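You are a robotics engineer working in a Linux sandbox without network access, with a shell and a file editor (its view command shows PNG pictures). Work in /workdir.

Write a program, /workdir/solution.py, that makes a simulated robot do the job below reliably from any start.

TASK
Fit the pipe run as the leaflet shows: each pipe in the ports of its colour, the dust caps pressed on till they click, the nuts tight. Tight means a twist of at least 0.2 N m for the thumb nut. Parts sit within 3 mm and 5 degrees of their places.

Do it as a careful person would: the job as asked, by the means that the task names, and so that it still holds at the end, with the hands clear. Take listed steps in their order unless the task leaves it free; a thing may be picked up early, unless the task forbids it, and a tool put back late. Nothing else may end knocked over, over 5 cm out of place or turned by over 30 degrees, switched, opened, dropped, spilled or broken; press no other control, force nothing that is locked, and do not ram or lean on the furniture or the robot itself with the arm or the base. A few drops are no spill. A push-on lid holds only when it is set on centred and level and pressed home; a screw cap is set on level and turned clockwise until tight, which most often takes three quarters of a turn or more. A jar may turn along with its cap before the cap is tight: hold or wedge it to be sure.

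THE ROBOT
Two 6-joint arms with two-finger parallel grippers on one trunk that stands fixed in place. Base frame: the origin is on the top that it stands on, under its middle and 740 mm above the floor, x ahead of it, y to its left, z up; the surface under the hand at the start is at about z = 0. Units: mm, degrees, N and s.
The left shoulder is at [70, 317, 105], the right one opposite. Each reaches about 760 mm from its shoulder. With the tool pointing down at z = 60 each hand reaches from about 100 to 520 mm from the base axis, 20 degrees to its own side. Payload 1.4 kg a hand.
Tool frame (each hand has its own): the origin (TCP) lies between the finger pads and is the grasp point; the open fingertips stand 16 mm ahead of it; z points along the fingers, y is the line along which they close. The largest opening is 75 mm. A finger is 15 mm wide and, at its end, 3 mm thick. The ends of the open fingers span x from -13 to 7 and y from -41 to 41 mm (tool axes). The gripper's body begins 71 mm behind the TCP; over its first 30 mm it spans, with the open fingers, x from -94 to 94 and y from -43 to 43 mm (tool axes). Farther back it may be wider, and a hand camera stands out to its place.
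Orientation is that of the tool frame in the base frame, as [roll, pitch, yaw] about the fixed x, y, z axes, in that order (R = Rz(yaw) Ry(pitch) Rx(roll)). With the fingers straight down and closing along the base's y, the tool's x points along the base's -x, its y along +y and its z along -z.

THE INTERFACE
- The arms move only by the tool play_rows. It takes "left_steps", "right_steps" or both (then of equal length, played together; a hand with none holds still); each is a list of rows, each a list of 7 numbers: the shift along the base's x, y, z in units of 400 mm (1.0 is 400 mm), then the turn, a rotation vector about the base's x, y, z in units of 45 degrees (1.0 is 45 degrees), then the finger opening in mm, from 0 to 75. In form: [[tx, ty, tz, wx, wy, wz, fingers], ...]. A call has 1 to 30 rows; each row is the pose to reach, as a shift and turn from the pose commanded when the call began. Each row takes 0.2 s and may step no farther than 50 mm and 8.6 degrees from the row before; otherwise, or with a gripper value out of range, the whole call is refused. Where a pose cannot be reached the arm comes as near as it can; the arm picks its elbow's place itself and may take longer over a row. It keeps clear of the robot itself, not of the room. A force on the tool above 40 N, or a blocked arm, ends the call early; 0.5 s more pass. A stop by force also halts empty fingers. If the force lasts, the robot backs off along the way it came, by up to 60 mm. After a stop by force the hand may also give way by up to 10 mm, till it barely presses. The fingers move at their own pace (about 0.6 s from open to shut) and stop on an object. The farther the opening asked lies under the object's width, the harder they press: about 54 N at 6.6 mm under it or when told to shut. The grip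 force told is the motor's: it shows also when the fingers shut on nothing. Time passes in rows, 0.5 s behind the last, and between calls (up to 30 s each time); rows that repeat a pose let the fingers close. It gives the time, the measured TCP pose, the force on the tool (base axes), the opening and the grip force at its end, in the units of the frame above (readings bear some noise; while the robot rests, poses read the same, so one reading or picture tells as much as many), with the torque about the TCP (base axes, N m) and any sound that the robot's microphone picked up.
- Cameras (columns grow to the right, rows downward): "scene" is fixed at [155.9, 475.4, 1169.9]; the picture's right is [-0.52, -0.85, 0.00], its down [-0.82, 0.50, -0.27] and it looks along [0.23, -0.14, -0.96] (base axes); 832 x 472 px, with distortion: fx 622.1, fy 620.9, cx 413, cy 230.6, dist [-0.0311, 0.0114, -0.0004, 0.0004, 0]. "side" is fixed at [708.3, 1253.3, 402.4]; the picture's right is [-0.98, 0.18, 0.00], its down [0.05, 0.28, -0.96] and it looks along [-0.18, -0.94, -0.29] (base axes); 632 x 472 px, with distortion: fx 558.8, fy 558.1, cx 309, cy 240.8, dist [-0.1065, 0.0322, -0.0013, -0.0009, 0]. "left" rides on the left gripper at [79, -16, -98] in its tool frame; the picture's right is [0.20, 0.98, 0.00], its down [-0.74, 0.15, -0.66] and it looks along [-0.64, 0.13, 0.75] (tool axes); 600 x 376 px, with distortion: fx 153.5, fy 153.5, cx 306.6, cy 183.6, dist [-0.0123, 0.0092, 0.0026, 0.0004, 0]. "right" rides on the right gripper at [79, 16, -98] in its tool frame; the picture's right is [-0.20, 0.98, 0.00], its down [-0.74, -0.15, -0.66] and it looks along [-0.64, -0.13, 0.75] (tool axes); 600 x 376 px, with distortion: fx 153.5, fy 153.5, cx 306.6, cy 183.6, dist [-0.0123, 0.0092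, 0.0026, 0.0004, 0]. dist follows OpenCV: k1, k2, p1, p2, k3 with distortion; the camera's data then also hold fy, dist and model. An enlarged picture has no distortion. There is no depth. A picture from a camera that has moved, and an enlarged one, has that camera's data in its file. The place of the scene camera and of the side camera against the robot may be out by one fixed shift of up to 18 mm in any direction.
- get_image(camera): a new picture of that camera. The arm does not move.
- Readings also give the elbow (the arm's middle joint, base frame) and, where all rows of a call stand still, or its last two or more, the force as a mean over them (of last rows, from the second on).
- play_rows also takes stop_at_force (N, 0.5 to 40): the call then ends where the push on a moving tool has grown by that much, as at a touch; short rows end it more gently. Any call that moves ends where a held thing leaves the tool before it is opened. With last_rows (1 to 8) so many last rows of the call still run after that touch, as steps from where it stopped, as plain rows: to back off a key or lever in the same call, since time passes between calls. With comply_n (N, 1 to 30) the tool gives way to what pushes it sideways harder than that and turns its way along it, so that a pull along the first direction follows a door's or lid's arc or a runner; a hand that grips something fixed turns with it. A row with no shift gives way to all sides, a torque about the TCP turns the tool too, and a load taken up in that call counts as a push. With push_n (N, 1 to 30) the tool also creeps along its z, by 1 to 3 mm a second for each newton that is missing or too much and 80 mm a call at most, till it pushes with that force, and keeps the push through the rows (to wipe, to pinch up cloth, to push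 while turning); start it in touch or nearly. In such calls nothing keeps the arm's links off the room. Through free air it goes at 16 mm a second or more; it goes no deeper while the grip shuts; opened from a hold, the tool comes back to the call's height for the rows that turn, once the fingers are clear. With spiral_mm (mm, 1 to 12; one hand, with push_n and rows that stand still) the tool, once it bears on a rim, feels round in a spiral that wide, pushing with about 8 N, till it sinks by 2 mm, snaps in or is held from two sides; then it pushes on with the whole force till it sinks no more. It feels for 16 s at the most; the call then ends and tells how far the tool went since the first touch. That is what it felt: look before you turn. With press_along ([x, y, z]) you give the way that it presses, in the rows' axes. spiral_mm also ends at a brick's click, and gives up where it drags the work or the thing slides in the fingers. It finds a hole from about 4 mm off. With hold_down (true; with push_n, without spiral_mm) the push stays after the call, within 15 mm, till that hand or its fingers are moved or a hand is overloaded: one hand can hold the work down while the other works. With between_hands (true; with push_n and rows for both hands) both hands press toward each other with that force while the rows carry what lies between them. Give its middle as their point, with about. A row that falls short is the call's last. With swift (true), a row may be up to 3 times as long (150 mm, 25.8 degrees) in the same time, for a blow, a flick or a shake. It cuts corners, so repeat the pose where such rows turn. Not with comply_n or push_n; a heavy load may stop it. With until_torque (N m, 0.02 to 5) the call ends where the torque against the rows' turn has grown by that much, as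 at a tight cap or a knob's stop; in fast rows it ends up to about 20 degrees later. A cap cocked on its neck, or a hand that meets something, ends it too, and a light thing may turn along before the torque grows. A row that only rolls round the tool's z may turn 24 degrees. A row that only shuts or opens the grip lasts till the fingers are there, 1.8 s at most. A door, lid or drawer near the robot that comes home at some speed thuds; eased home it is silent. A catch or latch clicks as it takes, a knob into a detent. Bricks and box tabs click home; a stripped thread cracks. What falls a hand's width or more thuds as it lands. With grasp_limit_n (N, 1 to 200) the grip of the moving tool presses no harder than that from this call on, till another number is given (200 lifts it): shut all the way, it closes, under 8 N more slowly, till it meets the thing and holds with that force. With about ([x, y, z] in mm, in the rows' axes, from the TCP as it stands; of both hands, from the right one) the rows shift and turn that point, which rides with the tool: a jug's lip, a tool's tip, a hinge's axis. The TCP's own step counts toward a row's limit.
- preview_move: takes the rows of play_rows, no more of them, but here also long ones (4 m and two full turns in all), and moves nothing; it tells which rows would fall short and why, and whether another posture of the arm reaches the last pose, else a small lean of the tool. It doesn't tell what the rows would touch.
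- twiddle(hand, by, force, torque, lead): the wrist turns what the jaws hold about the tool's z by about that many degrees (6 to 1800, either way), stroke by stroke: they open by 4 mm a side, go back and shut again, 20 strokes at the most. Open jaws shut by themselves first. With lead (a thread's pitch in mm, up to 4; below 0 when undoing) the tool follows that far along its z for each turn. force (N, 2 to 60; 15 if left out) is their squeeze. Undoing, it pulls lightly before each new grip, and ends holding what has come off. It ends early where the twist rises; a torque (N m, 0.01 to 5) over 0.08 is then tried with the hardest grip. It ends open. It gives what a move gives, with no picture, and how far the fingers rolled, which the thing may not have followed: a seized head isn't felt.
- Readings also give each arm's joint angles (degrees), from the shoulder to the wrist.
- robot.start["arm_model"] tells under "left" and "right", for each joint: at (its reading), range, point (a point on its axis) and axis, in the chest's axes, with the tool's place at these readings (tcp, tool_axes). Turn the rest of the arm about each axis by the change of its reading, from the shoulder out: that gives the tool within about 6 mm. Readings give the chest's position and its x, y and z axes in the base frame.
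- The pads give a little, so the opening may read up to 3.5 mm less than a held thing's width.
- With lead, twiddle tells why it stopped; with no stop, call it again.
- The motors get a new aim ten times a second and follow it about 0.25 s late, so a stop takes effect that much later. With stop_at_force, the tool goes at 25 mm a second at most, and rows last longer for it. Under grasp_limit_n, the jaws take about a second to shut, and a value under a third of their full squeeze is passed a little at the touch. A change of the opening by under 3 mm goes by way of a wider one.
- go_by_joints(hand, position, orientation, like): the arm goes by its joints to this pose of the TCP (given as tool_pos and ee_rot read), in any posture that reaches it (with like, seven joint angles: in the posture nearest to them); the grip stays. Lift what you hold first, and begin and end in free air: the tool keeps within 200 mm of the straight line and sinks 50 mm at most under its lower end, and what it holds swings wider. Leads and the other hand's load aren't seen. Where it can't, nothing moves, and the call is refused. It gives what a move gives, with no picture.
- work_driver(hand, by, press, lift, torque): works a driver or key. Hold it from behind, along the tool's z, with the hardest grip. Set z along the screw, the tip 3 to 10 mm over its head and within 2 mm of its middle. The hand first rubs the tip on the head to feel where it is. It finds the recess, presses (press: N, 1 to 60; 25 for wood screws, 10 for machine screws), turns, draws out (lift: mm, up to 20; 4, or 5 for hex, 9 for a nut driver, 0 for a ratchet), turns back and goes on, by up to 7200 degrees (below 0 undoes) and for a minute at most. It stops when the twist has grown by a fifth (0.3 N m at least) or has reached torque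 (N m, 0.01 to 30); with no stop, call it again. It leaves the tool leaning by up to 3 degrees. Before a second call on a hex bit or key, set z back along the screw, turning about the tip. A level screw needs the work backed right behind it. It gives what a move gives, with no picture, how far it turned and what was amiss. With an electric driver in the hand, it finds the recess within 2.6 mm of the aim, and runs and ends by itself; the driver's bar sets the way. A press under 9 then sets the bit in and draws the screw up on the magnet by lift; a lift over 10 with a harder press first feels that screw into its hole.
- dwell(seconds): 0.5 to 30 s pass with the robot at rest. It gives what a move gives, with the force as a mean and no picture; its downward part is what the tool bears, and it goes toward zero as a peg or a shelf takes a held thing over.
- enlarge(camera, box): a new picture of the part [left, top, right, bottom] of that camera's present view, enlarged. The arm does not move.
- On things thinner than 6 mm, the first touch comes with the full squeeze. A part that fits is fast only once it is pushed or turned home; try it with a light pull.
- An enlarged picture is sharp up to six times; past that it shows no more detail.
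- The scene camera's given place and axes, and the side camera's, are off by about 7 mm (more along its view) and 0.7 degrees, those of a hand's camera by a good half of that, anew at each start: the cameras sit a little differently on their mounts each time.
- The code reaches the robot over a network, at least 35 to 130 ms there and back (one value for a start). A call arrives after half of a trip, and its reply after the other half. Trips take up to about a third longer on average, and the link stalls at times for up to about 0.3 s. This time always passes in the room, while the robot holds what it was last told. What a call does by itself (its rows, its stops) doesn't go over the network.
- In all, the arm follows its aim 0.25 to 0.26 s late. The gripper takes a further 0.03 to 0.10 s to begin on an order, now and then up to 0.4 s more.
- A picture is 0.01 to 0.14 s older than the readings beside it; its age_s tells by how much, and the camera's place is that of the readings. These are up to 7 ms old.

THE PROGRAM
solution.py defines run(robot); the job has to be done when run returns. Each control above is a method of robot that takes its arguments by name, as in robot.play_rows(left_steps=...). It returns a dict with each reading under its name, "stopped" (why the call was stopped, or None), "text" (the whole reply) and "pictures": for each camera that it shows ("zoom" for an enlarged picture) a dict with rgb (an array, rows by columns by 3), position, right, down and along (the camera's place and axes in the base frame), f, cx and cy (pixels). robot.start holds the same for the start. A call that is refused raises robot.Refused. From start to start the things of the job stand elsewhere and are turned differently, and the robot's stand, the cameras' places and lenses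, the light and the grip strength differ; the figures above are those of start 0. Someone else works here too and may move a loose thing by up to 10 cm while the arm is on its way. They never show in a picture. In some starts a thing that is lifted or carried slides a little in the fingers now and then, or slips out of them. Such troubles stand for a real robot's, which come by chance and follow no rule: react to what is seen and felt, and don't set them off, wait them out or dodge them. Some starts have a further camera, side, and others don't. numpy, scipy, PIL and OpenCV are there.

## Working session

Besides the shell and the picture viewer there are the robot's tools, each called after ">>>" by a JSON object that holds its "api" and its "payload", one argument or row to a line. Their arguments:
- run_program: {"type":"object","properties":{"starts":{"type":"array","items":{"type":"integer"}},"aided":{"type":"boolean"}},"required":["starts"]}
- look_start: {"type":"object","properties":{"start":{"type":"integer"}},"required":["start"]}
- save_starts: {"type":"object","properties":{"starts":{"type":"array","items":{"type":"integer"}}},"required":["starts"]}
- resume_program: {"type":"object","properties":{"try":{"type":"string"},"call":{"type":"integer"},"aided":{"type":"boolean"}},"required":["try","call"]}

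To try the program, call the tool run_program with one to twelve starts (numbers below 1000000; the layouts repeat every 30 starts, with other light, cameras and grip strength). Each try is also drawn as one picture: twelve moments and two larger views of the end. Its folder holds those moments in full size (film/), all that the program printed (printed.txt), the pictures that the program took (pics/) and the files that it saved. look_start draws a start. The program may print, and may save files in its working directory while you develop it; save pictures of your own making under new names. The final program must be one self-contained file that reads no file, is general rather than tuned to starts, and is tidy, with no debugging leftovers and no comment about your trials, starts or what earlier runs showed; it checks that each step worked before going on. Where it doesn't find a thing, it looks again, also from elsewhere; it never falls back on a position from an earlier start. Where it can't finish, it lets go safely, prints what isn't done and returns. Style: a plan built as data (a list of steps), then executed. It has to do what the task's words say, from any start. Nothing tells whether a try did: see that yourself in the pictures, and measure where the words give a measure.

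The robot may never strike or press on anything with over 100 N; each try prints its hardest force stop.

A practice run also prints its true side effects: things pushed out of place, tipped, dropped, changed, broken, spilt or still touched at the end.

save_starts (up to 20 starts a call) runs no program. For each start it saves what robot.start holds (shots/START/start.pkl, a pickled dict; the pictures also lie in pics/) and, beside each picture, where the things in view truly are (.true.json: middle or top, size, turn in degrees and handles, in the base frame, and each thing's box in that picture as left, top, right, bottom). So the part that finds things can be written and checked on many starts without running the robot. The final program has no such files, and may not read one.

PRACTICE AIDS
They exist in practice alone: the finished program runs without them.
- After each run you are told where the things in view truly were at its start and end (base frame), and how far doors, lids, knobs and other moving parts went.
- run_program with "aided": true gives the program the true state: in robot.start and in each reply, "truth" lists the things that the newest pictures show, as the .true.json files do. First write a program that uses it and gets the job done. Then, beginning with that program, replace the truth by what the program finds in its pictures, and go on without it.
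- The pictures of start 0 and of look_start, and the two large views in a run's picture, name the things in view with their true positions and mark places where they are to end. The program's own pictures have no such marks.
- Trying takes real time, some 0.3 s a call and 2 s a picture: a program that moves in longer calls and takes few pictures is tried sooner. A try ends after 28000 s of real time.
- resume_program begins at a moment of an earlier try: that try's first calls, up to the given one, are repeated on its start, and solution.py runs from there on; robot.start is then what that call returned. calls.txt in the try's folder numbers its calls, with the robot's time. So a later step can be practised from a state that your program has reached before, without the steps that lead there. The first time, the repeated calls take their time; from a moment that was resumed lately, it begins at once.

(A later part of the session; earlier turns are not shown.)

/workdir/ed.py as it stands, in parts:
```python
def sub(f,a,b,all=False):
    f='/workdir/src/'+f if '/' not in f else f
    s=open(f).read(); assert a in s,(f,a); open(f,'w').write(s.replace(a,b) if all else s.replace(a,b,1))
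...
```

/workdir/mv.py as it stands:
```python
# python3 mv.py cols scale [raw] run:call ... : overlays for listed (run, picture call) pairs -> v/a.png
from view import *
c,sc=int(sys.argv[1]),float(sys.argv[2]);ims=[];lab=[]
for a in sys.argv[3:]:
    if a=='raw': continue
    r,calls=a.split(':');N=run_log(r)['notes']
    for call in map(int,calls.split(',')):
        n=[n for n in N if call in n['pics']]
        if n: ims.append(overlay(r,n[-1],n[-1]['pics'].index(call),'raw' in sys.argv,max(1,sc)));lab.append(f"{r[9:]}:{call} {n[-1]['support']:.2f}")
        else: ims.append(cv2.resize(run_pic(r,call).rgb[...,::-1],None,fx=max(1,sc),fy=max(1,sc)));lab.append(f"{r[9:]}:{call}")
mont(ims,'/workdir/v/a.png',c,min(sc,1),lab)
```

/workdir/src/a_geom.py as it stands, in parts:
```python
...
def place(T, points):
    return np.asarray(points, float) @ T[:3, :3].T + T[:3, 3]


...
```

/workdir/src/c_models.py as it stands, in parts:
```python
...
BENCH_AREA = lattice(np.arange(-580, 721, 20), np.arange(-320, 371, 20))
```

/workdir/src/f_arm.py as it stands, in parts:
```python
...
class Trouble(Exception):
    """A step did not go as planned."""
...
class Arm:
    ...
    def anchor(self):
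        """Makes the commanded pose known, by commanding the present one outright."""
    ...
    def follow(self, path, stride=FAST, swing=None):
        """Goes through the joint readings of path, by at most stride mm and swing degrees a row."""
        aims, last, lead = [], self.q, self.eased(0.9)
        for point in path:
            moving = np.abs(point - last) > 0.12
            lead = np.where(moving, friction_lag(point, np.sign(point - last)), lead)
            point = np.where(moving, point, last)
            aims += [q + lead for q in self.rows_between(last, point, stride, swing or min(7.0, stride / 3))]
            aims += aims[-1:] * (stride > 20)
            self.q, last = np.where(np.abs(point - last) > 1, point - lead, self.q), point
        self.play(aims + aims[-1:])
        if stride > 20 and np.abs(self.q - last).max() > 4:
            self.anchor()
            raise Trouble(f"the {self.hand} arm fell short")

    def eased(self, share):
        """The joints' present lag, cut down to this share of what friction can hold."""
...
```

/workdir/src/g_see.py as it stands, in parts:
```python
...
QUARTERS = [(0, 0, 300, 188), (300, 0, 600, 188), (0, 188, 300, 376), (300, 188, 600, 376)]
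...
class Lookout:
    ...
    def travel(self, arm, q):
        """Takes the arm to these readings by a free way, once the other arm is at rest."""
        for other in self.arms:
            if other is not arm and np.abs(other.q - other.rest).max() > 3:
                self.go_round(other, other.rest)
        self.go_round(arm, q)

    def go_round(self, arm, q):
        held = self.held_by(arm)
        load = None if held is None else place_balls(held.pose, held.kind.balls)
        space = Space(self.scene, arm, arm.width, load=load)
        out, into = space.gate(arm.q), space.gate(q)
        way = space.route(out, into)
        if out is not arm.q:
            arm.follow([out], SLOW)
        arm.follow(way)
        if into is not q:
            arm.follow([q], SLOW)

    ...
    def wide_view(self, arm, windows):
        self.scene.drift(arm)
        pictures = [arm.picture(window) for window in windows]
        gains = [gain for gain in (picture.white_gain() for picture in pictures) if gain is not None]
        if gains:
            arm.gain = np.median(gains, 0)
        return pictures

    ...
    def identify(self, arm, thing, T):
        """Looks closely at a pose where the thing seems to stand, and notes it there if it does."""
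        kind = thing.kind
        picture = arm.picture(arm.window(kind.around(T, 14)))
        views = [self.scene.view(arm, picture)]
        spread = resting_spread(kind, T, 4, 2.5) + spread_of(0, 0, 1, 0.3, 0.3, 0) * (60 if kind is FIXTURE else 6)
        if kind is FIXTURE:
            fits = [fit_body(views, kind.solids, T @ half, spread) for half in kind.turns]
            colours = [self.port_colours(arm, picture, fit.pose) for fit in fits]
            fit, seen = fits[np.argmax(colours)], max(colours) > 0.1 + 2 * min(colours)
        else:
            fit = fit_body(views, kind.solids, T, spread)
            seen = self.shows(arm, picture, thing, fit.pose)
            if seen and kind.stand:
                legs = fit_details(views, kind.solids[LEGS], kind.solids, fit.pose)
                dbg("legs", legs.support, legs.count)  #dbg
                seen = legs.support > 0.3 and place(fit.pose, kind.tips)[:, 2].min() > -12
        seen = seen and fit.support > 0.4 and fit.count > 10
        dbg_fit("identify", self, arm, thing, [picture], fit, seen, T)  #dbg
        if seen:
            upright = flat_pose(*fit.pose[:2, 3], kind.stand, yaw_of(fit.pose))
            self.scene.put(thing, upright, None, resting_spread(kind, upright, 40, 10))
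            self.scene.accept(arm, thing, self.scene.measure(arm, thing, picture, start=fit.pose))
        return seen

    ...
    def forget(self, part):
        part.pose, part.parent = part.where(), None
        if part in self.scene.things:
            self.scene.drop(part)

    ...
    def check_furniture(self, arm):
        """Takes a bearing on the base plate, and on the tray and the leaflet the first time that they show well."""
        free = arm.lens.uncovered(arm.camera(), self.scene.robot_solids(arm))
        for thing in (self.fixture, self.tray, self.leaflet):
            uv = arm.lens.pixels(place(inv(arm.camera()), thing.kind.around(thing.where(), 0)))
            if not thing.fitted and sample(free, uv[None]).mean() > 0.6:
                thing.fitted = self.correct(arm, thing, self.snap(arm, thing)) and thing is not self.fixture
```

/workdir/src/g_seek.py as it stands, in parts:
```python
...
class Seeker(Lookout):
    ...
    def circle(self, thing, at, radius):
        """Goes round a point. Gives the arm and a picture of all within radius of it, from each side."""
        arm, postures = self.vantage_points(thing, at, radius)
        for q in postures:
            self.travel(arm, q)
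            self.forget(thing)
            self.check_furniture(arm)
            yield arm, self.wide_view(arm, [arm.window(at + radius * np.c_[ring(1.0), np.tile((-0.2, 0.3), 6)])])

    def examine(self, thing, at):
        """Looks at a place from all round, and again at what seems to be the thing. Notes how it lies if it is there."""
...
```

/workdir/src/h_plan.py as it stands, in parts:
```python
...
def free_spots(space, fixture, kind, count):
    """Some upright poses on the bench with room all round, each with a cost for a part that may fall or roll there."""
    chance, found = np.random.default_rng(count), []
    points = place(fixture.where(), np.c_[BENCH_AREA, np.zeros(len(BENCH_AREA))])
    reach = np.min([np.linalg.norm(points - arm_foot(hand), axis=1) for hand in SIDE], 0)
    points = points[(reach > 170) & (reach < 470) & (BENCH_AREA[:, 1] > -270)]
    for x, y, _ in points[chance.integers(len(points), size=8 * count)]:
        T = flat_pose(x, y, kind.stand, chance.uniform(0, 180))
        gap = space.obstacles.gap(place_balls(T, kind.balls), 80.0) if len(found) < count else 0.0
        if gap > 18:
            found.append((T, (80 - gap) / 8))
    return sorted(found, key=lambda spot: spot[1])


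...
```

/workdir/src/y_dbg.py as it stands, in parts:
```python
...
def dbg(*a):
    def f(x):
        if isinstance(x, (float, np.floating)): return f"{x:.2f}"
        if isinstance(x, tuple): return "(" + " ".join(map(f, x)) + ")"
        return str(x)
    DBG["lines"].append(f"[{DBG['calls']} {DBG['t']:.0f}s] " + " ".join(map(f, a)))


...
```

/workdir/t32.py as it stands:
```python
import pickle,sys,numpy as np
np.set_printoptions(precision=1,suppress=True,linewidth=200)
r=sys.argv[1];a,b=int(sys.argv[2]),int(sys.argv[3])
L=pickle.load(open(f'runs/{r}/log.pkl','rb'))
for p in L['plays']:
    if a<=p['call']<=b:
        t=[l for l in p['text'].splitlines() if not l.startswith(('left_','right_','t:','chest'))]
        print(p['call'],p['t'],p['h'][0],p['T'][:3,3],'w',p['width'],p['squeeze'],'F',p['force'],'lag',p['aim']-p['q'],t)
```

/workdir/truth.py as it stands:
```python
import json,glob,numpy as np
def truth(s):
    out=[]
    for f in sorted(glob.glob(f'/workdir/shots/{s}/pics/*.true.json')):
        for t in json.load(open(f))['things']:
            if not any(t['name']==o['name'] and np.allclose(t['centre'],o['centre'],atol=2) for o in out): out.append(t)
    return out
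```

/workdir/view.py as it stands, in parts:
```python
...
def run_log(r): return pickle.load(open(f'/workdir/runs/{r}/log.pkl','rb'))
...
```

```bash
cd /workdir && sed -n 1,62p runs/016_start18/log.txt | cut -c1-150 | grep -v shows; python3 - <<'E'
from truth import truth
for t in truth(18):
    print(t if not isinstance(t,dict) else {k:v for k,v in t.items() if k!='box'})
E
python3 mv.py 2 1.0 016_start18:26,50,51,49
```

```text
[4 5s] correct l fingers pic [4] ok sup 0.80 n 166 moved [ 4.3 -5.3 -4.7 -0.1 -0.2  0.2] at [202. 291. 208.]
[6 7s] correct l fingers pic [6] ok sup 0.84 n 169 moved [ 0.   0.1  0.1  0.  -0.1  0.1] at [208. 297. 206.]
[10 12s] correct r fingers pic [10] ok sup 0.82 n 162 moved [-1.7  1.3  1.3  0.  -0.2 -0.1] at [  92. -449.  204.]
[12 14s] correct r fingers pic [12] ok sup 0.76 n 134 moved [ 0.2 -0.  -0.  -0.  -0.1 -0. ] at [  90. -447.  204.]
[18 27s] ports [0.   0.89 0.   0.   0.  ]
[18 27s] ports [1.   0.9  1.   0.92 0.99]
[18 27s] identify l base plate pic [18] ok sup 0.73 n 667 moved [  -5.1    5.5   -2.7    0.1    1.6 -178.1] at [ 300. -220.   -3.]
[22 40s] correct r base plate pic [22] ok sup 0.64 n 695 moved [ 29.  -13.5  -9.2  -0.6  -3.2  -0.1] at [ 291. -251.   -9.]
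[26 40s] legs 0.05 26.60
[26 40s] identify r blue pipe pic [26] NO sup 0.43 n 151 moved [-1.4  6.3 -4.  -0.   5.9  4.4] at [295. -48.  35.]
[27 40s] identify r blue pipe pic [27] NO sup 0.11 n 70 moved [-0.6  1.  -4.1  0.   1.8  1.7] at [ 325. -119.   35.]
[28 40s] legs 0.00 11.60
[28 40s] identify r red pipe pic [28] NO sup 0.10 n 121 moved [ 3.   0.5 -2.7 -0.1  1.  -0.4] at [ 348. -609.   36.]
[29 40s] identify r black block pic [29] ok sup 0.64 n 137 moved [ 2.1 -1.7 -1.1 -0.1 -0.6  0.9] at [ 364. -433.   -1.]
[30 40s] identify r black block pic [30] ok sup 0.86 n 120 moved [-1.9  4.2 -1.2 -0.3 -0.2  1.9] at [ 168. -769.   -1.]
[31 40s] identify r brown block pic [31] ok sup 0.83 n 125 moved [ 7.9  8.2 -1.3 -0.1  0.5  0.3] at [ 496. -737.   -1.]
[32 40s] identify r brown block pic [32] NO sup 0.06 n 90 moved [ 3.5 -1.   0.4  0.   0.   1. ] at [ 220. -523.    0.]
[33 40s] identify r cream block pic [33] ok sup 0.87 n 153 moved [-0.   0.2  1.3  0.8 -0.1  1.8] at [ 357. -522.    1.]
[34 40s] identify r thumb nut pic [34] ok sup 0.50 n 68 moved [-1.1 -0.6  0.   0.   0.   0. ] at [ 216. -643.    0.]
[35 40s] identify r thumb nut pic [35] ok sup 0.49 n 69 moved [-1.  -1.6 -0.2  0.   0.  -0. ] at [ 201. -449.   -0.]
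[36 40s] identify r thumb nut pic [36] ok sup 0.53 n 65 moved [-1.9  2.8 -0.6 -0.1  0.  -0. ] at [ 460. -575.   -1.]
[37 40s] identify r thumb nut pic [37] ok sup 0.46 n 68 moved [ 0.2 -0.9  0.2 -0.   0.1 -0. ] at [ 497. -498.    0.]
[38 40s] identify r dust cap pic [38] ok sup 0.81 n 21 moved [-1.2  2.4 -1.  -0.1  0.  -0. ] at [ 285. -725.   -1.]
[39 40s] identify r dust cap pic [39] ok sup 0.89 n 21 moved [-1.2  4.  -1.   0.  -0.1 -0. ] at [ 360. -619.   -1.]
[40 40s] identify r dust cap pic [40] ok sup 0.89 n 36 moved [ 2.6 -1.4 -0.4  0.1  0.  -0. ] at [ 159. -344.   -0.]
[41 40s] identify r dust cap pic [41] ok sup 0.85 n 19 moved [ 0.9 -0.2 -0.   0.  -0.   0. ] at [ 292. -593.   -0.]
[44 55s] correct l tray pic [44] ok sup 0.60 n 220 moved [ 3.5 -1.3 -4.8 -0.3  0.4 -0.1] at [338.  87.  -5.]
[47 55s] legs 0.63 19.80
[47 55s] identify l purple pipe pic [47] ok sup 0.83 n 173 moved [-2.1 -3.1 -0.5  0.  -0.  -0.8] at [340. 123.  62.]
[48 55s] legs 0.49 15.80
[48 55s] identify l green pipe pic [48] ok sup 0.78 n 165 moved [-1.6 -1.3 -1.3 -0.2 -0.3 -0.7] at [340. 159.  62.]
[49 55s] legs 0.37 15.00
[49 55s] identify l yellow pipe pic [49] ok sup 0.72 n 165 moved [ 1.7 -0.2 -1.9  0.4 -0.3 -0.5] at [338.  11.  37.]
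[50 55s] legs 0.41 9.80
[50 55s] identify l blue pipe pic [50] ok sup 0.57 n 114 moved [ 4.  -3.  -1.7 -0.2 -0.4 -0.4] at [306.  -2.  37.]
[51 55s] legs 0.41 11.00
[51 55s] identify l red pipe pic [51] ok sup 0.79 n 147 moved [ 2.  -3.3 -5.3  0.3  0.  -1.1] at [444. 278.  34.]
[57 71s] identify r brown block pic [57] ok sup 0.78 n 206 moved [-6.3  1.6  1.4  0.  -0.3  1.6] at [ 189. -531.    1.]
[58 71s] identify r cream block pic [58] ok sup 0.81 n 191 moved [ 2.1  0.5  1.1 -0.5 -0.2 -1.4] at [ 147. -659.    1.]
{'name': 'red banded pipe', 'centre': [444.0, 288.0, 23.0], 'size': [226.0, 12.0, 45.0], 'yaw': 0.0, 'tilt': 0, 'foot_top_z': [0.0, 45.0]}
{'name': 'yellow banded pipe', 'centre': [342.0, 21.0, 27.0], 'size': [226.0, 12.0, 45.0], 'yaw': 0.0, 'tilt': 0, 'foot_top_z': [4.0, 49.0]}
{'name': 'blue banded pipe', 'centre': [311.0, -7.0, 16.0], 'size': [226.0, 12.0, 45.0], 'yaw': 180.0, 'tilt': 131, 'foot_top_z': [-4.0, 35.0]}
{'name': 'green banded pipe', 'centre': [342.0, 169.0, 39.0], 'size': [312.0, 12.0, 69.0], 'yaw': 0.0, 'tilt': 0, 'foot_top_z': [4.0, 73.0]}
{'name': 'purple banded pipe', 'centre': [342.0, 132.0, 39.0], 'size': [312.0, 12.0, 69.0], 'yaw': 0.0, 'tilt': 0, 'foot_top_z': [4.0, 73.0]}
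{'name': 'black clamp block', 'centre': [181.0, -766.0, 9.0], 'size': [22.0, 136.0, 18.0], 'yaw': 89.0, 'tilt': 0, 'foot_top_z': [0.0, 18.0]}
{'name': 'black clamp block', 'centre': [376.0, -428.0, 9.0], 'size': [22.0, 136.0, 18.0], 'yaw': 88.0, 'tilt': 0, 'foot_top_z': [0.0, 18.0]}
{'name': 'brown clamp block', 'centre': [193.0, -529.0, 12.0], 'size': [22.0, 136.0, 24.0], 'yaw': -75.0, 'tilt': 0, 'foot_top_z': [0.0, 24.0]}
{'name': 'brown clamp block', 'centre': [508.0, -729.0, 12.0], 'size': [22.0, 136.0, 24.0], 'yaw': 163.0, 'tilt': 0, 'foot_top_z': [0.0, 24.0]}
{'name': 'cream clamp block', 'centre': [156.0, -659.0, 8.0], 'size': [22.0, 136.0, 16.0], 'yaw': 153.0, 'tilt': 0, 'foot_top_z': [0.0, 16.0]}
{'name': 'cream clamp block', 'centre': [368.0, -518.0, 8.0], 'size': [22.0, 136.0, 16.0], 'yaw': 72.0, 'tilt': 0, 'foot_top_z': [0.0, 16.0]}
{'name': 'thumb nut', 'centre': [471.0, -569.0, 10.0], 'size': [27.0, 27.0, 20.0], 'yaw': 146.0, 'tilt': 0, 'foot_top_z': [0.0, 20.0]}
{'name': 'thumb nut', 'centre': [228.0, -640.0, 10.0], 'size': [27.0, 27.0, 20.0], 'yaw': -104.0, 'tilt': 0, 'foot_top_z': [0.0, 20.0]}
{'name': 'thumb nut', 'centre': [210.0, -446.0, 10.0], 'size': [27.0, 27.0, 20.0], 'yaw': 118.0, 'tilt': 0, 'foot_top_z': [0.0, 20.0]}
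{'name': 'thumb nut', 'centre': [508.0, -493.0, 10.0], 'size': [27.0, 27.0, 20.0], 'yaw': 0.0, 'tilt': 0, 'foot_top_z': [0.0, 20.0]}
{'name': 'dust cap', 'centre': [168.0, -342.0, 9.0], 'size': [18.0, 18.0, 18.0], 'yaw': -163.0, 'tilt': 0, 'foot_top_z': [0.0, 18.0]}
```

View /workdir/v/a.png

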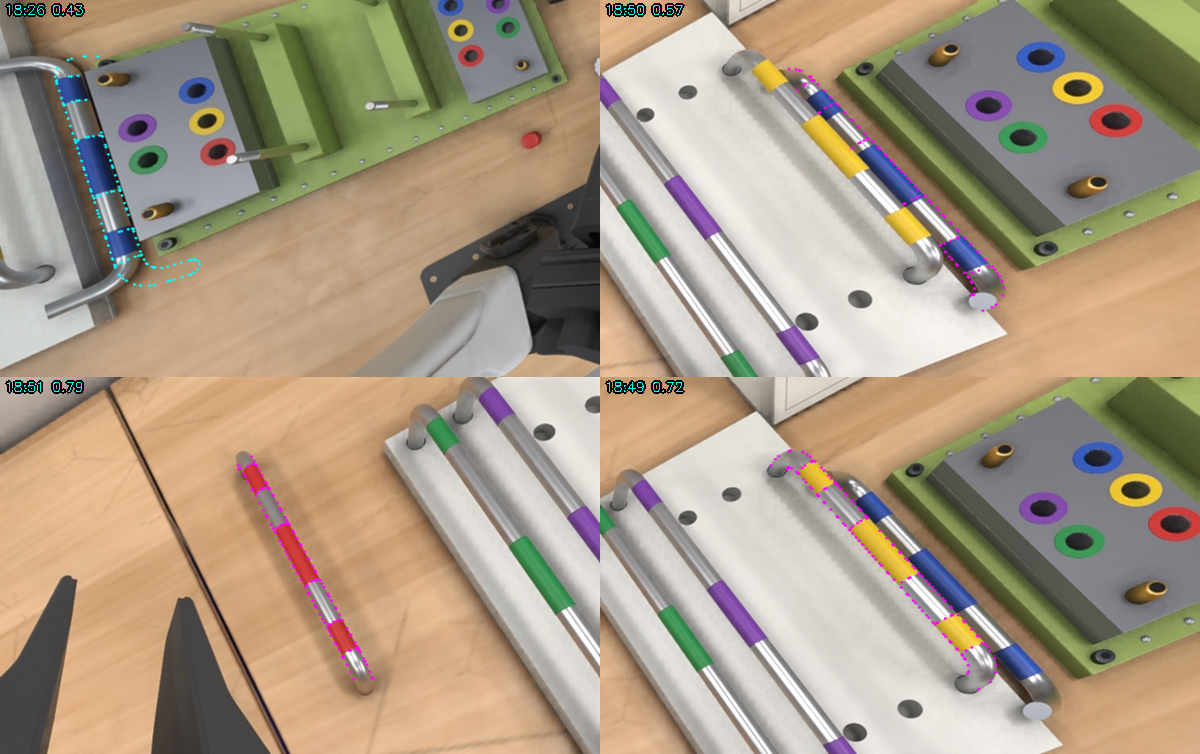

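```bash
cd /workdir && cat runs/014_start*/log.txt runs/016_start*/log.txt | grep -E "identify . [a-z]+ pipe" | grep " ok " | awk '{for(i=1;i<=NF;i++) if($i=="sup") print $(i+1)}' | sort -n | tr '\n' ' '; echo; sed -n '/^\[2[4-6][0-9] /p' runs/016_start0/log.txt | grep -v -E "shows|step" | cut -c1-200 | tail -22; cat e9.py | head -70
```

```text
0.52 0.52 0.55 0.56 0.57 0.57 0.58 0.58 0.60 0.61 0.62 0.65 0.65 0.66 0.67 0.67 0.67 0.67 0.68 0.68 0.68 0.68 0.69 0.69 0.69 0.69 0.70 0.70 0.70 0.71 0.71 0.72 0.72 0.72 0.72 0.72 0.72 0.72 0.73 0.73 0.74 0.74 0.74 0.74 0.74 0.75 0.75 0.75 0.76 0.76 0.76 0.76 0.76 0.76 0.76 0.77 0.77 0.77 0.77 0.77 0.77 0.77 0.77 0.77 0.78 0.78 0.78 0.78 0.79 0.79 0.79 0.79 0.79 0.79 0.79 0.79 0.80 0.80 0.80 0.80 0.80 0.80 0.80 0.80 0.81 0.81 0.81 0.81 0.81 0.81 0.81 0.81 0.81 0.81 0.82 0.82 0.82 0.82 0.82 0.82 0.83 0.83 0.83 0.83 0.83 0.84 0.84 0.84 0.84 0.84 0.84 0.84 0.84 0.84 0.84 0.84 0.84 0.85 0.85 0.85 0.85 0.86 0.86 0.86 0.86 0.87 0.87 0.87 0.87 0.87 0.88 0.89 0.89 0.89 0.89 
[252 403s] examine brown block [444. 250.  33.] pics [244, 247, 249, 252] sup 0.62 n 783 mid [434.5 251.7  45.8] tilt 0.51 yaw 106.07 flat False
[253 403s] SNAP brown sought
[253 403s] plan brown block 11.00 direct left 5.07 first None
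[253 403s] RESULT brown:ready0@403[435. 252.]t1
[253 403s] SNAP cap
[253 403s] plan dust cap 11.00 direct left 6.13 first (brown block left 3.44)
[253 403s] plan dust cap 11.00 direct left 6.13 first (brown block left 3.44)
[253 403s] carry brown block left 0 [ 0. -8.  0.] [-1.25  0.   26.82] from [435. 252.  34.] to [-187.   -3.    0.] tilt 0.00
[256 437s] correct l brown block pic [256] ok sup 0.64 n 163 moved [ 0.8  0.2  1.2  0.2 -0.9  0.2] at [434. 253.  35.]
[258 439s] correct l brown block pic [258] ok sup 0.55 n 185 moved [-0.8 -0.4 -0.5  0.1  0.6 -0.1] at [435. 252.  34.]
[259 441s] grasp miss [-0.38  1.22  1.31] push -0.50
[260 442s] grasp miss [1.71 0.22 1.08] push 0.16
[261 443s] closed 21.30 53.90 off [ 0.37 -0.    1.02  0.    0.31  0.  ]
[263 445s] hold across 0.60 sup 0.61 [ 0.69 -0.08 -0.96 -0.07 -0.7   0.25] 
[263 445s] correct l brown block pic [263] ok sup 0.61 n 154 moved [ 0.5 -0.1 -0.7 -0.  -0.5  0.3] at [436. 252.  60.]
[263 445s] TROUBLE take no free way for the left arm
[264 445s] hold across 0.06 sup 0.61 [ 0.16  0.04 -0.23 -0.02 -0.11  0.  ] 
[264 445s] correct l brown block pic [264] ok sup 0.61 n 159 moved [ 0.1  0.  -0.2 -0.  -0.1  0. ] at [436. 252.  60.]
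[265 445s] hold across 0.03 sup 0.62 [ 0.1  -0.   -0.16 -0.04 -0.09 -0.02] 
[265 445s] correct l brown block pic [265] ok sup 0.62 n 161 moved [ 0.  -0.  -0.1 -0.  -0.  -0. ] at [436. 251.  60.]
[268 457s] hold across 0.28 sup 0.63 [ 0.16  0.2   0.03  0.22 -0.1   0.01] 
[268 457s] correct l brown block pic [268] ok sup 0.61 n 160 moved [ 0.1  0.1 -0.1  0.1 -0.1  0. ] at [354. 558.  25.]


# ---------------------------------------------------------------- the job

PLAN = [
    ("press the dust caps on", cap_seats(), Handling.click_on),
    ("lay the black blocks", block_seats("black"), Handling.push_on),
    ("plug in the short pipes", pipe_seats("yellow", "blue", "red"), Handling.push_on),
    ("lay the brown blocks", block_seats("brown"), Handling.push_on),
    ("plug in the long pipes", pipe_seats("purple", "green"), Handling.push_on),
    ("lay the cream blocks", block_seats("cream"), Handling.push_on),
    ("tighten the thumb nuts", nut_seats(), Handling.screw_on),
]



def drop_it(h, seat, rng):
    arm, job = h.arm, h.lookout
    h.rise = seat.rise
    h.lift(); h.check_hold()
    goal = arm.joints(h.tool_at(h.rise + HOVER))
    space = Space(job.scene, arm, arm.width, load=place_balls(h.thing.pose, h.kind.balls))
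    out, into = space.gate(arm.q), space.gate(goal)
    way = [arm.q, out] + space.route(out, into)
    rows = [q for a, b in zip(way, way[1:]) for q in arm.rows_between(a, b, 20, 6)]
    k = int(np.clip(rng.uniform(0.15, 1.05) * len(rows), 1, len(rows) - 1))
    arm.follow(rows[:k])
    arm.grip = h.width + 14
    arm.follow(rows[k:k + 3])
    dbg("DROPPED", h.kind.name, h.thing.where()[:3, 3].round(), k, len(rows))


def run(robot):
    robot = Counted(robot)
    rng = np.random.default_rng(int(abs(robot.start["left_tool_pos"][0] * 10) + abs(robot.start["right_tool_pos"][1] * 100)))
    todo = [(name, seat, skill) for name, seats, skill in PLAN for seat in seats]
    job = Fitter(robot, [seat.kind for _, seat, _ in todo])
    groups = [["cap"], ["nut"], ["black", "brown", "cream"], ["red", "yellow", "blue", "green", "purple"]]
    names = [rng.choice(groups[i]) for i in rng.permutation(4)]
    try:
        job.get_bearings(); job.survey(); dbg("MISSING", [p.kind.name for p in job.missing()])
        for p in job.missing():
            job.seek(p)
            if p.examined: names.insert(0, [n for n in KINDS if KINDS[n] is p.kind][0])
    except Exception:
        print(traceback.format_exc()[-400:]); dbg_save(); return
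    res = []
    for n in names:
        seats = [s for _, s, _ in todo if s.kind is KINDS[n]]; seat = seats[rng.integers(len(seats))]
        thing, stage = None, "take"
        dbg_snap(job, n)
        try:
            fallen = [p for p in job.loose(seat.kind) if p.examined and tilt_of(p.where()) > 30]
            if fallen: thing = fallen[0]
            else:
                for _ in range(3):
                    carry, final = best_carry(job.scene, job.fixture, job.loose(seat.kind), seat)
                    if final: break
                    job.advance(seat, None)
                thing = carry.thing
                job.handling = Handling(job, carry); job.handling.take(); drop_it(job.handling, seat, rng)
            for mishaps in (1, 3, 5):
                try:
                    stage = "seek"; job.recover(mishaps); robot.get_image(camera="scene"); dbg_snap(job, n + " sought")
                    if thing not in job.scene.things: stage = "NOT FOUND"; break
                    job.loose = lambda kind: [thing]
                    for k in range(5):
                        stage = f"carry{k}"
                        if thing not in job.scene.things: stage = "LOST AGAIN"; break
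                        if best_carry(job.scene, job.fixture, [thing], seat)[1]: stage = f"ready{k}"; break
```

```bash
cd /workdir && sed -n '/^\[3[23][0-9] /p' runs/016_start10/log.txt | grep -v -E "shows|step" | cut -c1-220 | tail -8; python3 t32.py 016_start10 332 336 | cut -c1-260; python3 - <<'E'
from view import *
L=run_log('016_start10')
for p in L['plays']:
    if 333<=p['call']<=335: print(p['call'],p['text'][:900])
E
grep -n "BENCH_AREA" src/c_models.py
```

```text
[322 677s] evidence 0.53
[322 677s] anyhow -75/0.05/98 -82/0.04/76 -54/0.10/35 -56/0.05/141 -56/0.06/91 -52/0.07/84
[322 677s] examine thumb nut [  24. -242.    8.] pics [314, 316, 319, 322] sup 0.07 n 182 mid [  27.3 -220.5    0.8] tilt 83.80 yaw -90.11 flat False
[324 685s] correct r base plate pic [324] ok sup 0.62 n 686 moved [ 0.5 -1.6 -0.1 -0.2  0.  -0.3] at [ 293. -224.    0.]
[327 685s] leads thumb nut [ 347. -528.]1.01
[332 700s] leads thumb nut 
[335 710s] TROUBLE seek the right arm fell short
[335 710s] RESULT nut:FAILED@710[ 371. -478.]t1
333 704.2 l [-41.9 469.7 151.3] w 21.2 0.0 F [1.1 0.6 2. ] lag [ 0.6  0.5  1.1 -0.9  0.8 -0.8] ["left joints allow a turn about the tool's z of: [120.0, -130.0]"]
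334 708.7 r [-113.4 -467.4  379.9] w 46.3 0.1 F [-1.4 -0.6 -6.8] lag [-0.9 -0.4 -0.2  5.3 -1.   1.2] ["right joints allow a turn about the tool's z of: [70.0, -10.0]"]
336 713.7 r [  66.6 -488.   148.8] w 46.3 0.0 F [-1.4 -0.6  1.3] lag [ 0.5  0.7  0.7 -0.8  0.8 -0.4] ["right joints allow a turn about the tool's z of: [120.0, -130.0]"]
333 t: 704.2
left_tool_pos: [-41.2, 475.9, 154.5]
left_ee_rot: [-179.9, 3.0, -59.9]
left_force: [1.1, 0.6, 2.0]
left_mean force: [0.64, 0.49, 2.23]
left_moment: [-0.03, -0.04, 0.04]
left_grip_width: 21.2
left_grasp_force: 0.0
left_joint angles: [-120.0, -7.9, 0.0, 104.8, 80.1, 89.9, 0.1]
left_elbow: [67.7, 284.7, 364.1]
right_tool_pos: [59.5, -502.8, 150.4]
right_ee_rot: [179.9, 2.8, 89.8]
right_force: [0.3, -0.7, 2.5]
right_mean force: [0.99, -0.32, 2.08]
right_moment: [0.07, 0.03, 0.05]
right_grip_width: 46.3
right_grasp_force: 0.1
right_joint angles: [-90.2, -7.9, 0.0, 105.7, 79.3, 89.9, 0.0]
right_elbow: [58.8, -282.9, 366.5]
left joints allow a turn about the tool's z of: [120.0, -130.0]
chest position: [-0.2, 0.0, 104.9]
chest axes: [[1.0, 0.0, 0.0], [0.0, 1.0, 0.0], [0.0, 0.0, 1.0]]
334 t: 708.7
left_tool_pos: [-41.9, 475.3, 154.3]
left_ee_rot: [179.8, 3.0, -59.9]
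left_force: [0.6, 0.0, 2.2]
left_mean force: [1.16, 1.1, 2.23]
left_moment: [-0.05, -0.07, 0.06]
left_grip_width: 21.2
left_grasp_force: 0.1
left_joint angles: [-120.0, -7.9, 0.0, 104.8, 80.1, 90.2, 0.1]
left_elbow: [67.7, 284.7, 364.1]
right_tool_pos: [-119.3, -468.5, 404.0]
right_ee_rot: [-134.1, -39.5, 145.0]
right_force: [-1.4, -0.6, -6.8]
right_mean force: [-1.21, -0.53, -5.68]
right_moment: [-0.61, 0.02, 0.01]
right_grip_width: 46.3
right_grasp_force: 0.1
right_joint angles: [-99.7, -25.2, 0.0, 84.2, 80.5, 135.0, -99.4]
right_elbow: [76.3, -208.0, 345.7]
right joints allow a turn about the tool's z of: [70.0, -10.0]
chest position: [-0.2, 0.0, 104.9]
chest axes: [[1.0, 0.0, 0.0], [0.0, 1.0, 0.0], [0.0, 0.0, 1.0]]
311:BENCH_AREA = lattice(np.arange(-580, 721, 20), np.arange(-320, 371, 20))
```

```bash
cd /workdir && python3 - <<'E'
from view import *
import glob
np.set_printoptions(precision=1,suppress=True,linewidth=200)
n=0
for r in sorted(glob.glob('runs/01[46]_start*')):
    try: L=run_log(r[5:])
    except Exception as e: continue
    P=L['plays']
    for i,p in enumerate(P):
        n+=1
        lag=p['aim']-p['q']
        if np.abs(lag[:5]).max()>3.6 and 'heard' not in p['text'] and np.linalg.norm(p['force'])<10 and p['T'][2,3]>150:
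            print(r[5:],p['call'],p['h'][0],'q',p['q'],'lag',lag, 'reach' in p['text'])
print(n)
E
grep -n "JOINT_LOW\b.*=" src/a_geom.py
```

```text
016_start10 334 r q [-99.5 -25.2  84.2  80.5 -44.9  99.4] lag [-0.9 -0.4 -0.2  5.3 -1.   1.2] False
9193
94:JOINT_LOW = np.array([-148.0, -88.0, 2.0, -88.0, -88.0, -118.0])
149:    return np.nan_to_num(np.minimum(q - JOINT_LOW - (0, 0, 20, 0, 10, 0), JOINT_HIGH - q - (0, 0, 0, 0, 10, 0)).min(-1), nan=-99)
```

```bash
cd /workdir && sed -n '/^\[1[4-7][0-9] /p' runs/016_start10/log.txt | grep -v -E "shows" | cut -c1-200 | sed -n '/carry/,$p' | grep -E "carry|set down|step|hold" | tail -22; echo; sed -n '/^\[\(3[89][0-9]\|40[0-9]\) /p' runs/016_start18/log.txt | grep -E "carry|set down|step|hold" | cut -c1-200 | tail -14
```

```text
[144 245s] carry green pipe left 0 [  0. -16.   0.] [-79.93   0.     6.73] from [ 258. -149.   75.] to [416. 317.  63.] tilt 0.00
[158 310s] hold across 1.56 sup 0.62 [-0.66 -0.34  1.14 -0.32  0.02 -0.28] SLID
[162 317s] hold across 2.60 sup 0.74 [ 0.71 -0.05 -1.72 -0.12  0.46  0.11] SLID
[164 321s] step -0.32 miss [-4.5  -2.37  2.24 -4.54 -2.98 -2.15] lag [ 0.28  0.76  0.53 -1.16 -0.86 -0.37] F [-0.1 -0.1  1.5] push 0.10
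[165 322s] step -1.96 miss [-4.61 -2.46  0.05 -4.66 -3.2  -4.81] lag [ 0.28  0.76  0.33 -0.99 -0.9  -0.35] F [-0.7 -0.2  2.2] push 0.07
[166 323s] step -4.38 miss [-3.47 -1.99 -1.81 -3.49 -2.76 -5.34] lag [ 0.27  0.92  0.36 -0.64 -0.83 -0.35] F [ 0.5 -1.1  2.1] push 0.85
[167 324s] step -5.58 miss [-3.79 -2.24 -3.12 -3.83 -3.   -7.8 ] lag [ 0.26  0.74  0.68 -0.41  0.56 -0.35] F [-0.6 -1.   2.7] push -0.05
[168 326s] step -7.46 miss [-3.84 -2.28 -3.26 -3.88 -3.04 -8.07] lag [ 0.26  0.85  0.79 -0.67  0.6  -0.35] F [-1.7 -1.7  2.7] push 0.51
[169 327s] step -7.66 miss [-3.97 -2.1  -3.2  -4.01 -2.79 -8.17] lag [ 0.26  1.    0.91 -0.81  0.34 -0.35] F [ 0.9 -0.4  5.5] push 1.24
[170 328s] step -7.68 miss [-3.77 -1.92 -3.23 -3.81 -2.61 -8.01] lag [ 0.26  1.16  1.02 -0.89  0.34 -0.35] F [2.3 0.3 7.6] push 2.01
[171 329s] step -7.62 miss [-3.73 -1.89 -3.31 -3.77 -2.58 -8.04] lag [ 0.26  1.3   1.12 -0.94  0.34 -0.35] F [-0.6 -0.3  7. ] push 2.72
[171 329s] set down [-3.73 -1.89 -3.31 -3.77 -2.58 -8.04] 1.11

[387 731s] carry purple pipe right 1 [85.  0.  0.] [  0.   -12.15   1.06] from [  67. -641.    6.] to [ 143. -623.   63.] tilt 0.00
[396 750s] hold across 1.50 sup 0.70 [ 0.33  0.46 -0.25 -0.04 -0.16 -0.61] 
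[400 760s] hold across 2.25 sup 0.71 [ 0.39  0.9   0.11  0.04 -0.06  0.62] SLID
[402 763s] step 8.31 miss [-4.15  0.04 18.47 -4.66  0.49  1.68] lag [-0.28  1.02  0.9  -1.48  0.57  5.73] F [ 0.4 -2.   8.2] push 1.73
[403 764s] step 8.07 miss [-3.86 -0.17 16.33 -4.15  0.16  3.77] lag [-0.22  0.94  0.98 -1.15  0.63  7.64] F [-0.3 -2.   8.7] push 1.32
[404 766s] step 8.05 miss [-3.71 -0.48 14.48 -3.86 -0.29  5.71] lag [-0.16  1.48  1.01 -1.77  0.75  8.58] F [-0.1 -3.   9.9] push 4.36
[404 766s] set down [-3.71 -0.48 14.48 -3.86 -0.29  5.71] 1.90
```

```bash
cd /workdir && python3 - <<'E'
from view import *
np.set_printoptions(precision=0,suppress=True,linewidth=200)
L=run_log('016_start18')
n=[n for n in L['notes'] if n['call']<=400][-1]
for k,T in n['others']:
    if 'block' in k: print(k,T[:3,3],round(np.degrees(np.arctan2(T[1,0],T[0,0]))))
print(n['pose'][:3,3], n['pose'][:3,0]*100)
c=[c for c in L['truth'] if 396<=c<=420]
for cc in c[:6]:
    print(cc,[(t['name'][:6],t.get('centre'),t['yaw']) for t in L['truth'][cc] if 'block' in t['name'] or 'purple' in t['name']])
E
grep -E "RESULT|DROPPED" runs/016_start18/log.txt | cut -c1-150; sed -n '/^class PartKind/,/^def /p' src/c_models.py
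```

```text
black block [ 372. -430.   -0.] 178
black block [ 179. -769.   -0.] 179
brown block [ 506. -730.   -0.] 74
cream block [ 364. -519.    0.] 163
cream block [ 152. -660.    0.] 63
[ 144. -623.   88.] [-69. -72.  -1.]
396 [('purple', [51.0, -621.0, 30.0], 47.0), ('black ', [181.0, -766.0, 9.0], 89.0), ('black ', [377.0, -427.0, 9.0], 86.0), ('brown ', [275.0, -483.0, 12.0], -58.0), ('brown ', [508.0, -729.0, 12.0], 163.0), ('cream ', [156.0, -659.0, 8.0], 153.0), ('cream ', [368.0, -518.0, 8.0], 72.0)]
400 [('purple', [147.0, -619.0, 61.0], 46.0), ('black ', [181.0, -766.0, 9.0], 89.0), ('black ', [377.0, -427.0, 9.0], 86.0), ('brown ', [275.0, -483.0, 12.0], -58.0), ('brown ', [508.0, -729.0, 12.0], 163.0), ('cream ', [156.0, -659.0, 8.0], 153.0), ('cream ', [368.0, -518.0, 8.0], 72.0)]
410 [('purple', [148.0, -616.0, 47.0], 46.0), ('black ', [181.0, -766.0, 9.0], 89.0), ('black ', [377.0, -427.0, 9.0], 86.0), ('brown ', [275.0, -483.0, 12.0], -58.0), ('brown ', [508.0, -729.0, 12.0], 163.0), ('cream ', [156.0, -659.0, 8.0], 153.0), ('cream ', [368.0, -518.0, 8.0], 72.0)]
412 [('purple', [148.0, -616.0, 47.0], 46.0), ('black ', [181.0, -766.0, 9.0], 89.0), ('black ', [377.0, -427.0, 9.0], 86.0), ('brown ', [275.0, -483.0, 12.0], -58.0), ('brown ', [508.0, -729.0, 12.0], 163.0), ('cream ', [156.0, -659.0, 8.0], 153.0), ('cream ', [368.0, -518.0, 8.0], 72.0)]
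414 [('purple', [148.0, -616.0, 47.0], 46.0), ('black ', [181.0, -766.0, 9.0], 89.0), ('black ', [377.0, -427.0, 9.0], 86.0), ('brown ', [275.0, -483.0, 12.0], -58.0), ('brown ', [508.0, -729.0, 12.0], 163.0), ('cream ', [156.0, -659.0, 8.0], 153.0), ('cream ', [368.0, -518.0, 8.0], 72.0)]
416 [('purple', [148.0, -616.0, 47.0], 46.0), ('black ', [181.0, -766.0, 9.0], 89.0), ('black ', [377.0, -427.0, 9.0], 86.0), ('brown ', [275.0, -483.0, 12.0], -58.0), ('brown ', [508.0, -729.0, 12.0], 163.0), ('cream ', [156.0, -659.0, 8.0], 153.0), ('cream ', [368.0, -518.0, 8.0], 72.0)]
[71 94s] DROPPED brown block [ 279. -409.   93.] 8 19
[194 327s] RESULT brown:NOT FOUND@327[ 279. -409.]t1
[207 367s] DROPPED dust cap [ 425. -208.   77.] 23 34
[311 578s] RESULT cap:NOT FOUND@578[ 425. -208.]t0
[329 620s] DROPPED purple pipe [ 343. -195.  139.] 25 33
[418 795s] RESULT purple:ready2@795[ 142. -620.]t5
[423 809s] RESULT nut:take the thumb nut is not where it was@809[ 206. -449.]t0
class PartKind(Kind):
    """A sort of part, with how it is handled.

    tips are the points that lead the way into its seat, and balls stand for its bulk. Its colour covers about area
    around the height middle, and details are solids that also show which way up it is. The first family of grips is the usual one,
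    and the others are for a part that has fallen or is hemmed in. Let go at one of the tilts, it ends upright; at one of
    the sprawls, on its side or its head."""

    def __init__(self, *looks, tips, balls, middle, area, details, families, tilts, sprawls, **more):
        super().__init__(*looks, **more)
        self.tips, self.balls, self.middle = np.array(tips, float), np.array(balls, float), middle * UP
        self.area, self.details, self.families = area, details, families
        self.grips, self.width = families[0], families[0].width
        self.square = (np.abs(self.grips.poses[:, 2, 1]) < 0.01) | (self.stand > 0)
        eyes = 500.0 * np.array([(1, 1, 0), (1, 0, 1), (0, 1, 1), (0, 1, -1)])
        self.rim = np.vstack([solid.outline(eye)[0] for solid in self.solids for eye in eyes])[::7]
        drops = [(T, sign * tilt, 4 + tilt / 8 if tilt else 0.0) for T in self.turns for tilt in tilts for sign in (1, -1)[:1 + (tilt > 0)]]
        drops += [(flat_pose(0, 0, 0, yaw), sign * tilt, SPRAWL_COST * (1 + (tilt > 135)) + abs(wrap(tilt, 90)) / 8)
                  for yaw in (0, 180) for tilt in sprawls for sign in (1, -1)]
        self.drops = np.array([raised(self.grounded(T @ pose(R=turn(tilt * self.hinge))), min(3.5, abs(wrap(tilt, 90)) / 8) - self.stand)
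                               for T, tilt, _ in drops])
        self.drop_costs = np.array([cost for _, _, cost in drops])

    def lowest(self, T):
        return place(T, self.rim)[:, 2].min()

    def grounded(self, T):
        """The pose, raised or lowered until the part touches the bench."""
        return raised(T, -self.lowest(T))

    def tipped(self, T):
        """The pose flat on the bench that lies nearest to this one."""
        level = self.level_frame(T)[:3, :3]
        R = level @ turn(90 * np.round(turn_of(level.T @ T[:3, :3]) @ self.hinge / 90) * self.hinge)
        return self.grounded(pose(place(T, self.middle) - R @ self.middle, R))


def round_kind(name, solids, *looks, width, tips_up, middle, pad, **more):
```

```bash
cd /workdir
cat > p8.py <<'E'
from ed import *
sub('src/g_see.py','''                seen = legs.support > 0.3 and place(fit.pose, kind.tips)[:, 2].min() > -12
''','''                seen = legs.support > 0.3 and (legs.count > 13 or fit.support > 0.64) and place(fit.pose, kind.tips)[:, 2].min() > -12
''')
sub('src/g_see.py','''    def go_round(self, arm, q):
''','''    def reaches(self, arm, q):
        """Takes the arm to a viewpoint that it can do without, and tells whether it got there."""
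        try:
            self.travel(arm, q)
        except Trouble as trouble:
            dbg("TROUBLE viewpoint", trouble)  #dbg
            return False
        return True

    def go_round(self, arm, q):
''')
sub('src/g_see.py','''            self.travel(arm, q)
            self.check_furniture(arm)
            worth = np.bincount(quarter, need * quality, 4)
            yield arm, self.wide_view(arm, [window for window, w in zip(QUARTERS, worth) if w >= 0.06 * worth.max()])
            need *= 1 - 0.85 * quality
''','''            if self.reaches(arm, q):
                self.check_furniture(arm)
                worth = np.bincount(quarter, need * quality, 4)
                yield arm, self.wide_view(arm, [window for window, w in zip(QUARTERS, worth) if w >= 0.06 * worth.max()])
                need *= 1 - 0.85 * quality
''')
sub('src/g_seek.py','''        for q in postures:
            self.travel(arm, q)
            self.forget(thing)
''','''        for _ in (q for q in postures if self.reaches(arm, q)):
            self.forget(thing)
''')
sub('src/h_plan.py','''(reach > 170) & (reach < 470) & (BENCH_AREA[:, 1] > -270)]''','''(reach > 170) & (reach < 470) & (points[:, 0] > 60) & (BENCH_AREA[:, 1] > -270)]''')
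sub('src/f_arm.py','''        if stride > 20 and np.abs(self.q - last).max() > 4:
            self.anchor()
            raise Trouble(f"the {self.hand} arm fell short")
''','''        if stride > 20 and np.abs(self.q - last).max() > 4:
            self.anchor()
            if np.abs(self.q - last).max() > 8:
                raise Trouble(f"the {self.hand} arm fell short")
''')
E
python3 p8.py && sed -i 's/        for _ in (q for q in postures if self.reaches(arm, q)):/        for _ in filter(lambda q: self.reaches(arm, q), postures):/' src/g_seek.py && python3 build.py && cat t21.py | head -30 && (timeout 550 python3 t21.py 0 > v/t21_0.txt 2>&1 & timeout 550 python3 t21.py 16 > v/t21_16.txt 2>&1; wait; tail -n 6 v/t21_0.txt v/t21_16.txt | cut -c1-250)
```

```text
2713 lines
# dry run of the skills with the kinematic mock and vision switched off
from t19 import *
exec(open('src/z_run.py').read())
real_fit=fit_body
fit_body=lambda v,s,g,*a,**k: Fit(g,np.eye(6),1.,50.)
import t19,dev;dev.fit_body=fit_body
for s in map(int,sys.argv[1:]):
    job=true_job(s,Fitter);m=job.arms[0].robot._robot
    for a in job.arms: m.q[a.hand]=a.q.copy();a.anchor()
    Lookout.correct=lambda *a,**k:True;Seeker.seek=lambda *a:None
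    Arm.twist=lambda a:0.7*(a.grip==0);Handling.catch_thread=(lambda old:lambda h,a:old(h,a)&False)(Handling.catch_thread)
    pr=m.play_rows
    def play_rows(**k):
        r=pr(**k)
        for h in SIDE:
            w=job.handling.width if job.handling else 0
            if r[h+"_grip_width"]<w: r[h+"_grip_width"]=w-1;r[h+"_grasp_force"]=50
        r['text']='heard: snap';return r
    m.play_rows=play_rows;os.chdir('/tmp');t0=time.time()
    try:
      for _,seats,skill in PLAN:
        for seat in seats:
            if any(p.kind is seat.kind and p.parent is None for p in job.parts): m.cur=seat.kind;job.fill(seat,skill)
    except Exception: print(traceback.format_exc()[-900:])
    open('/tmp/dry.txt','w').write('\n'.join(DBG['lines']));print(s,m.t,m.n,time.time()-t0,[l[:150] for l in DBG['lines'] if 'TROUBLE' in l or 'RIM' in l][:5]);DBG['lines'].clear();os.chdir('/workdir')
==> v/t21_0.txt <==
0 1788.4000000001859 874 45.61921763420105 []

==> v/t21_16.txt <==
16 1601.4000000001668 722 42.239094495773315 []
```

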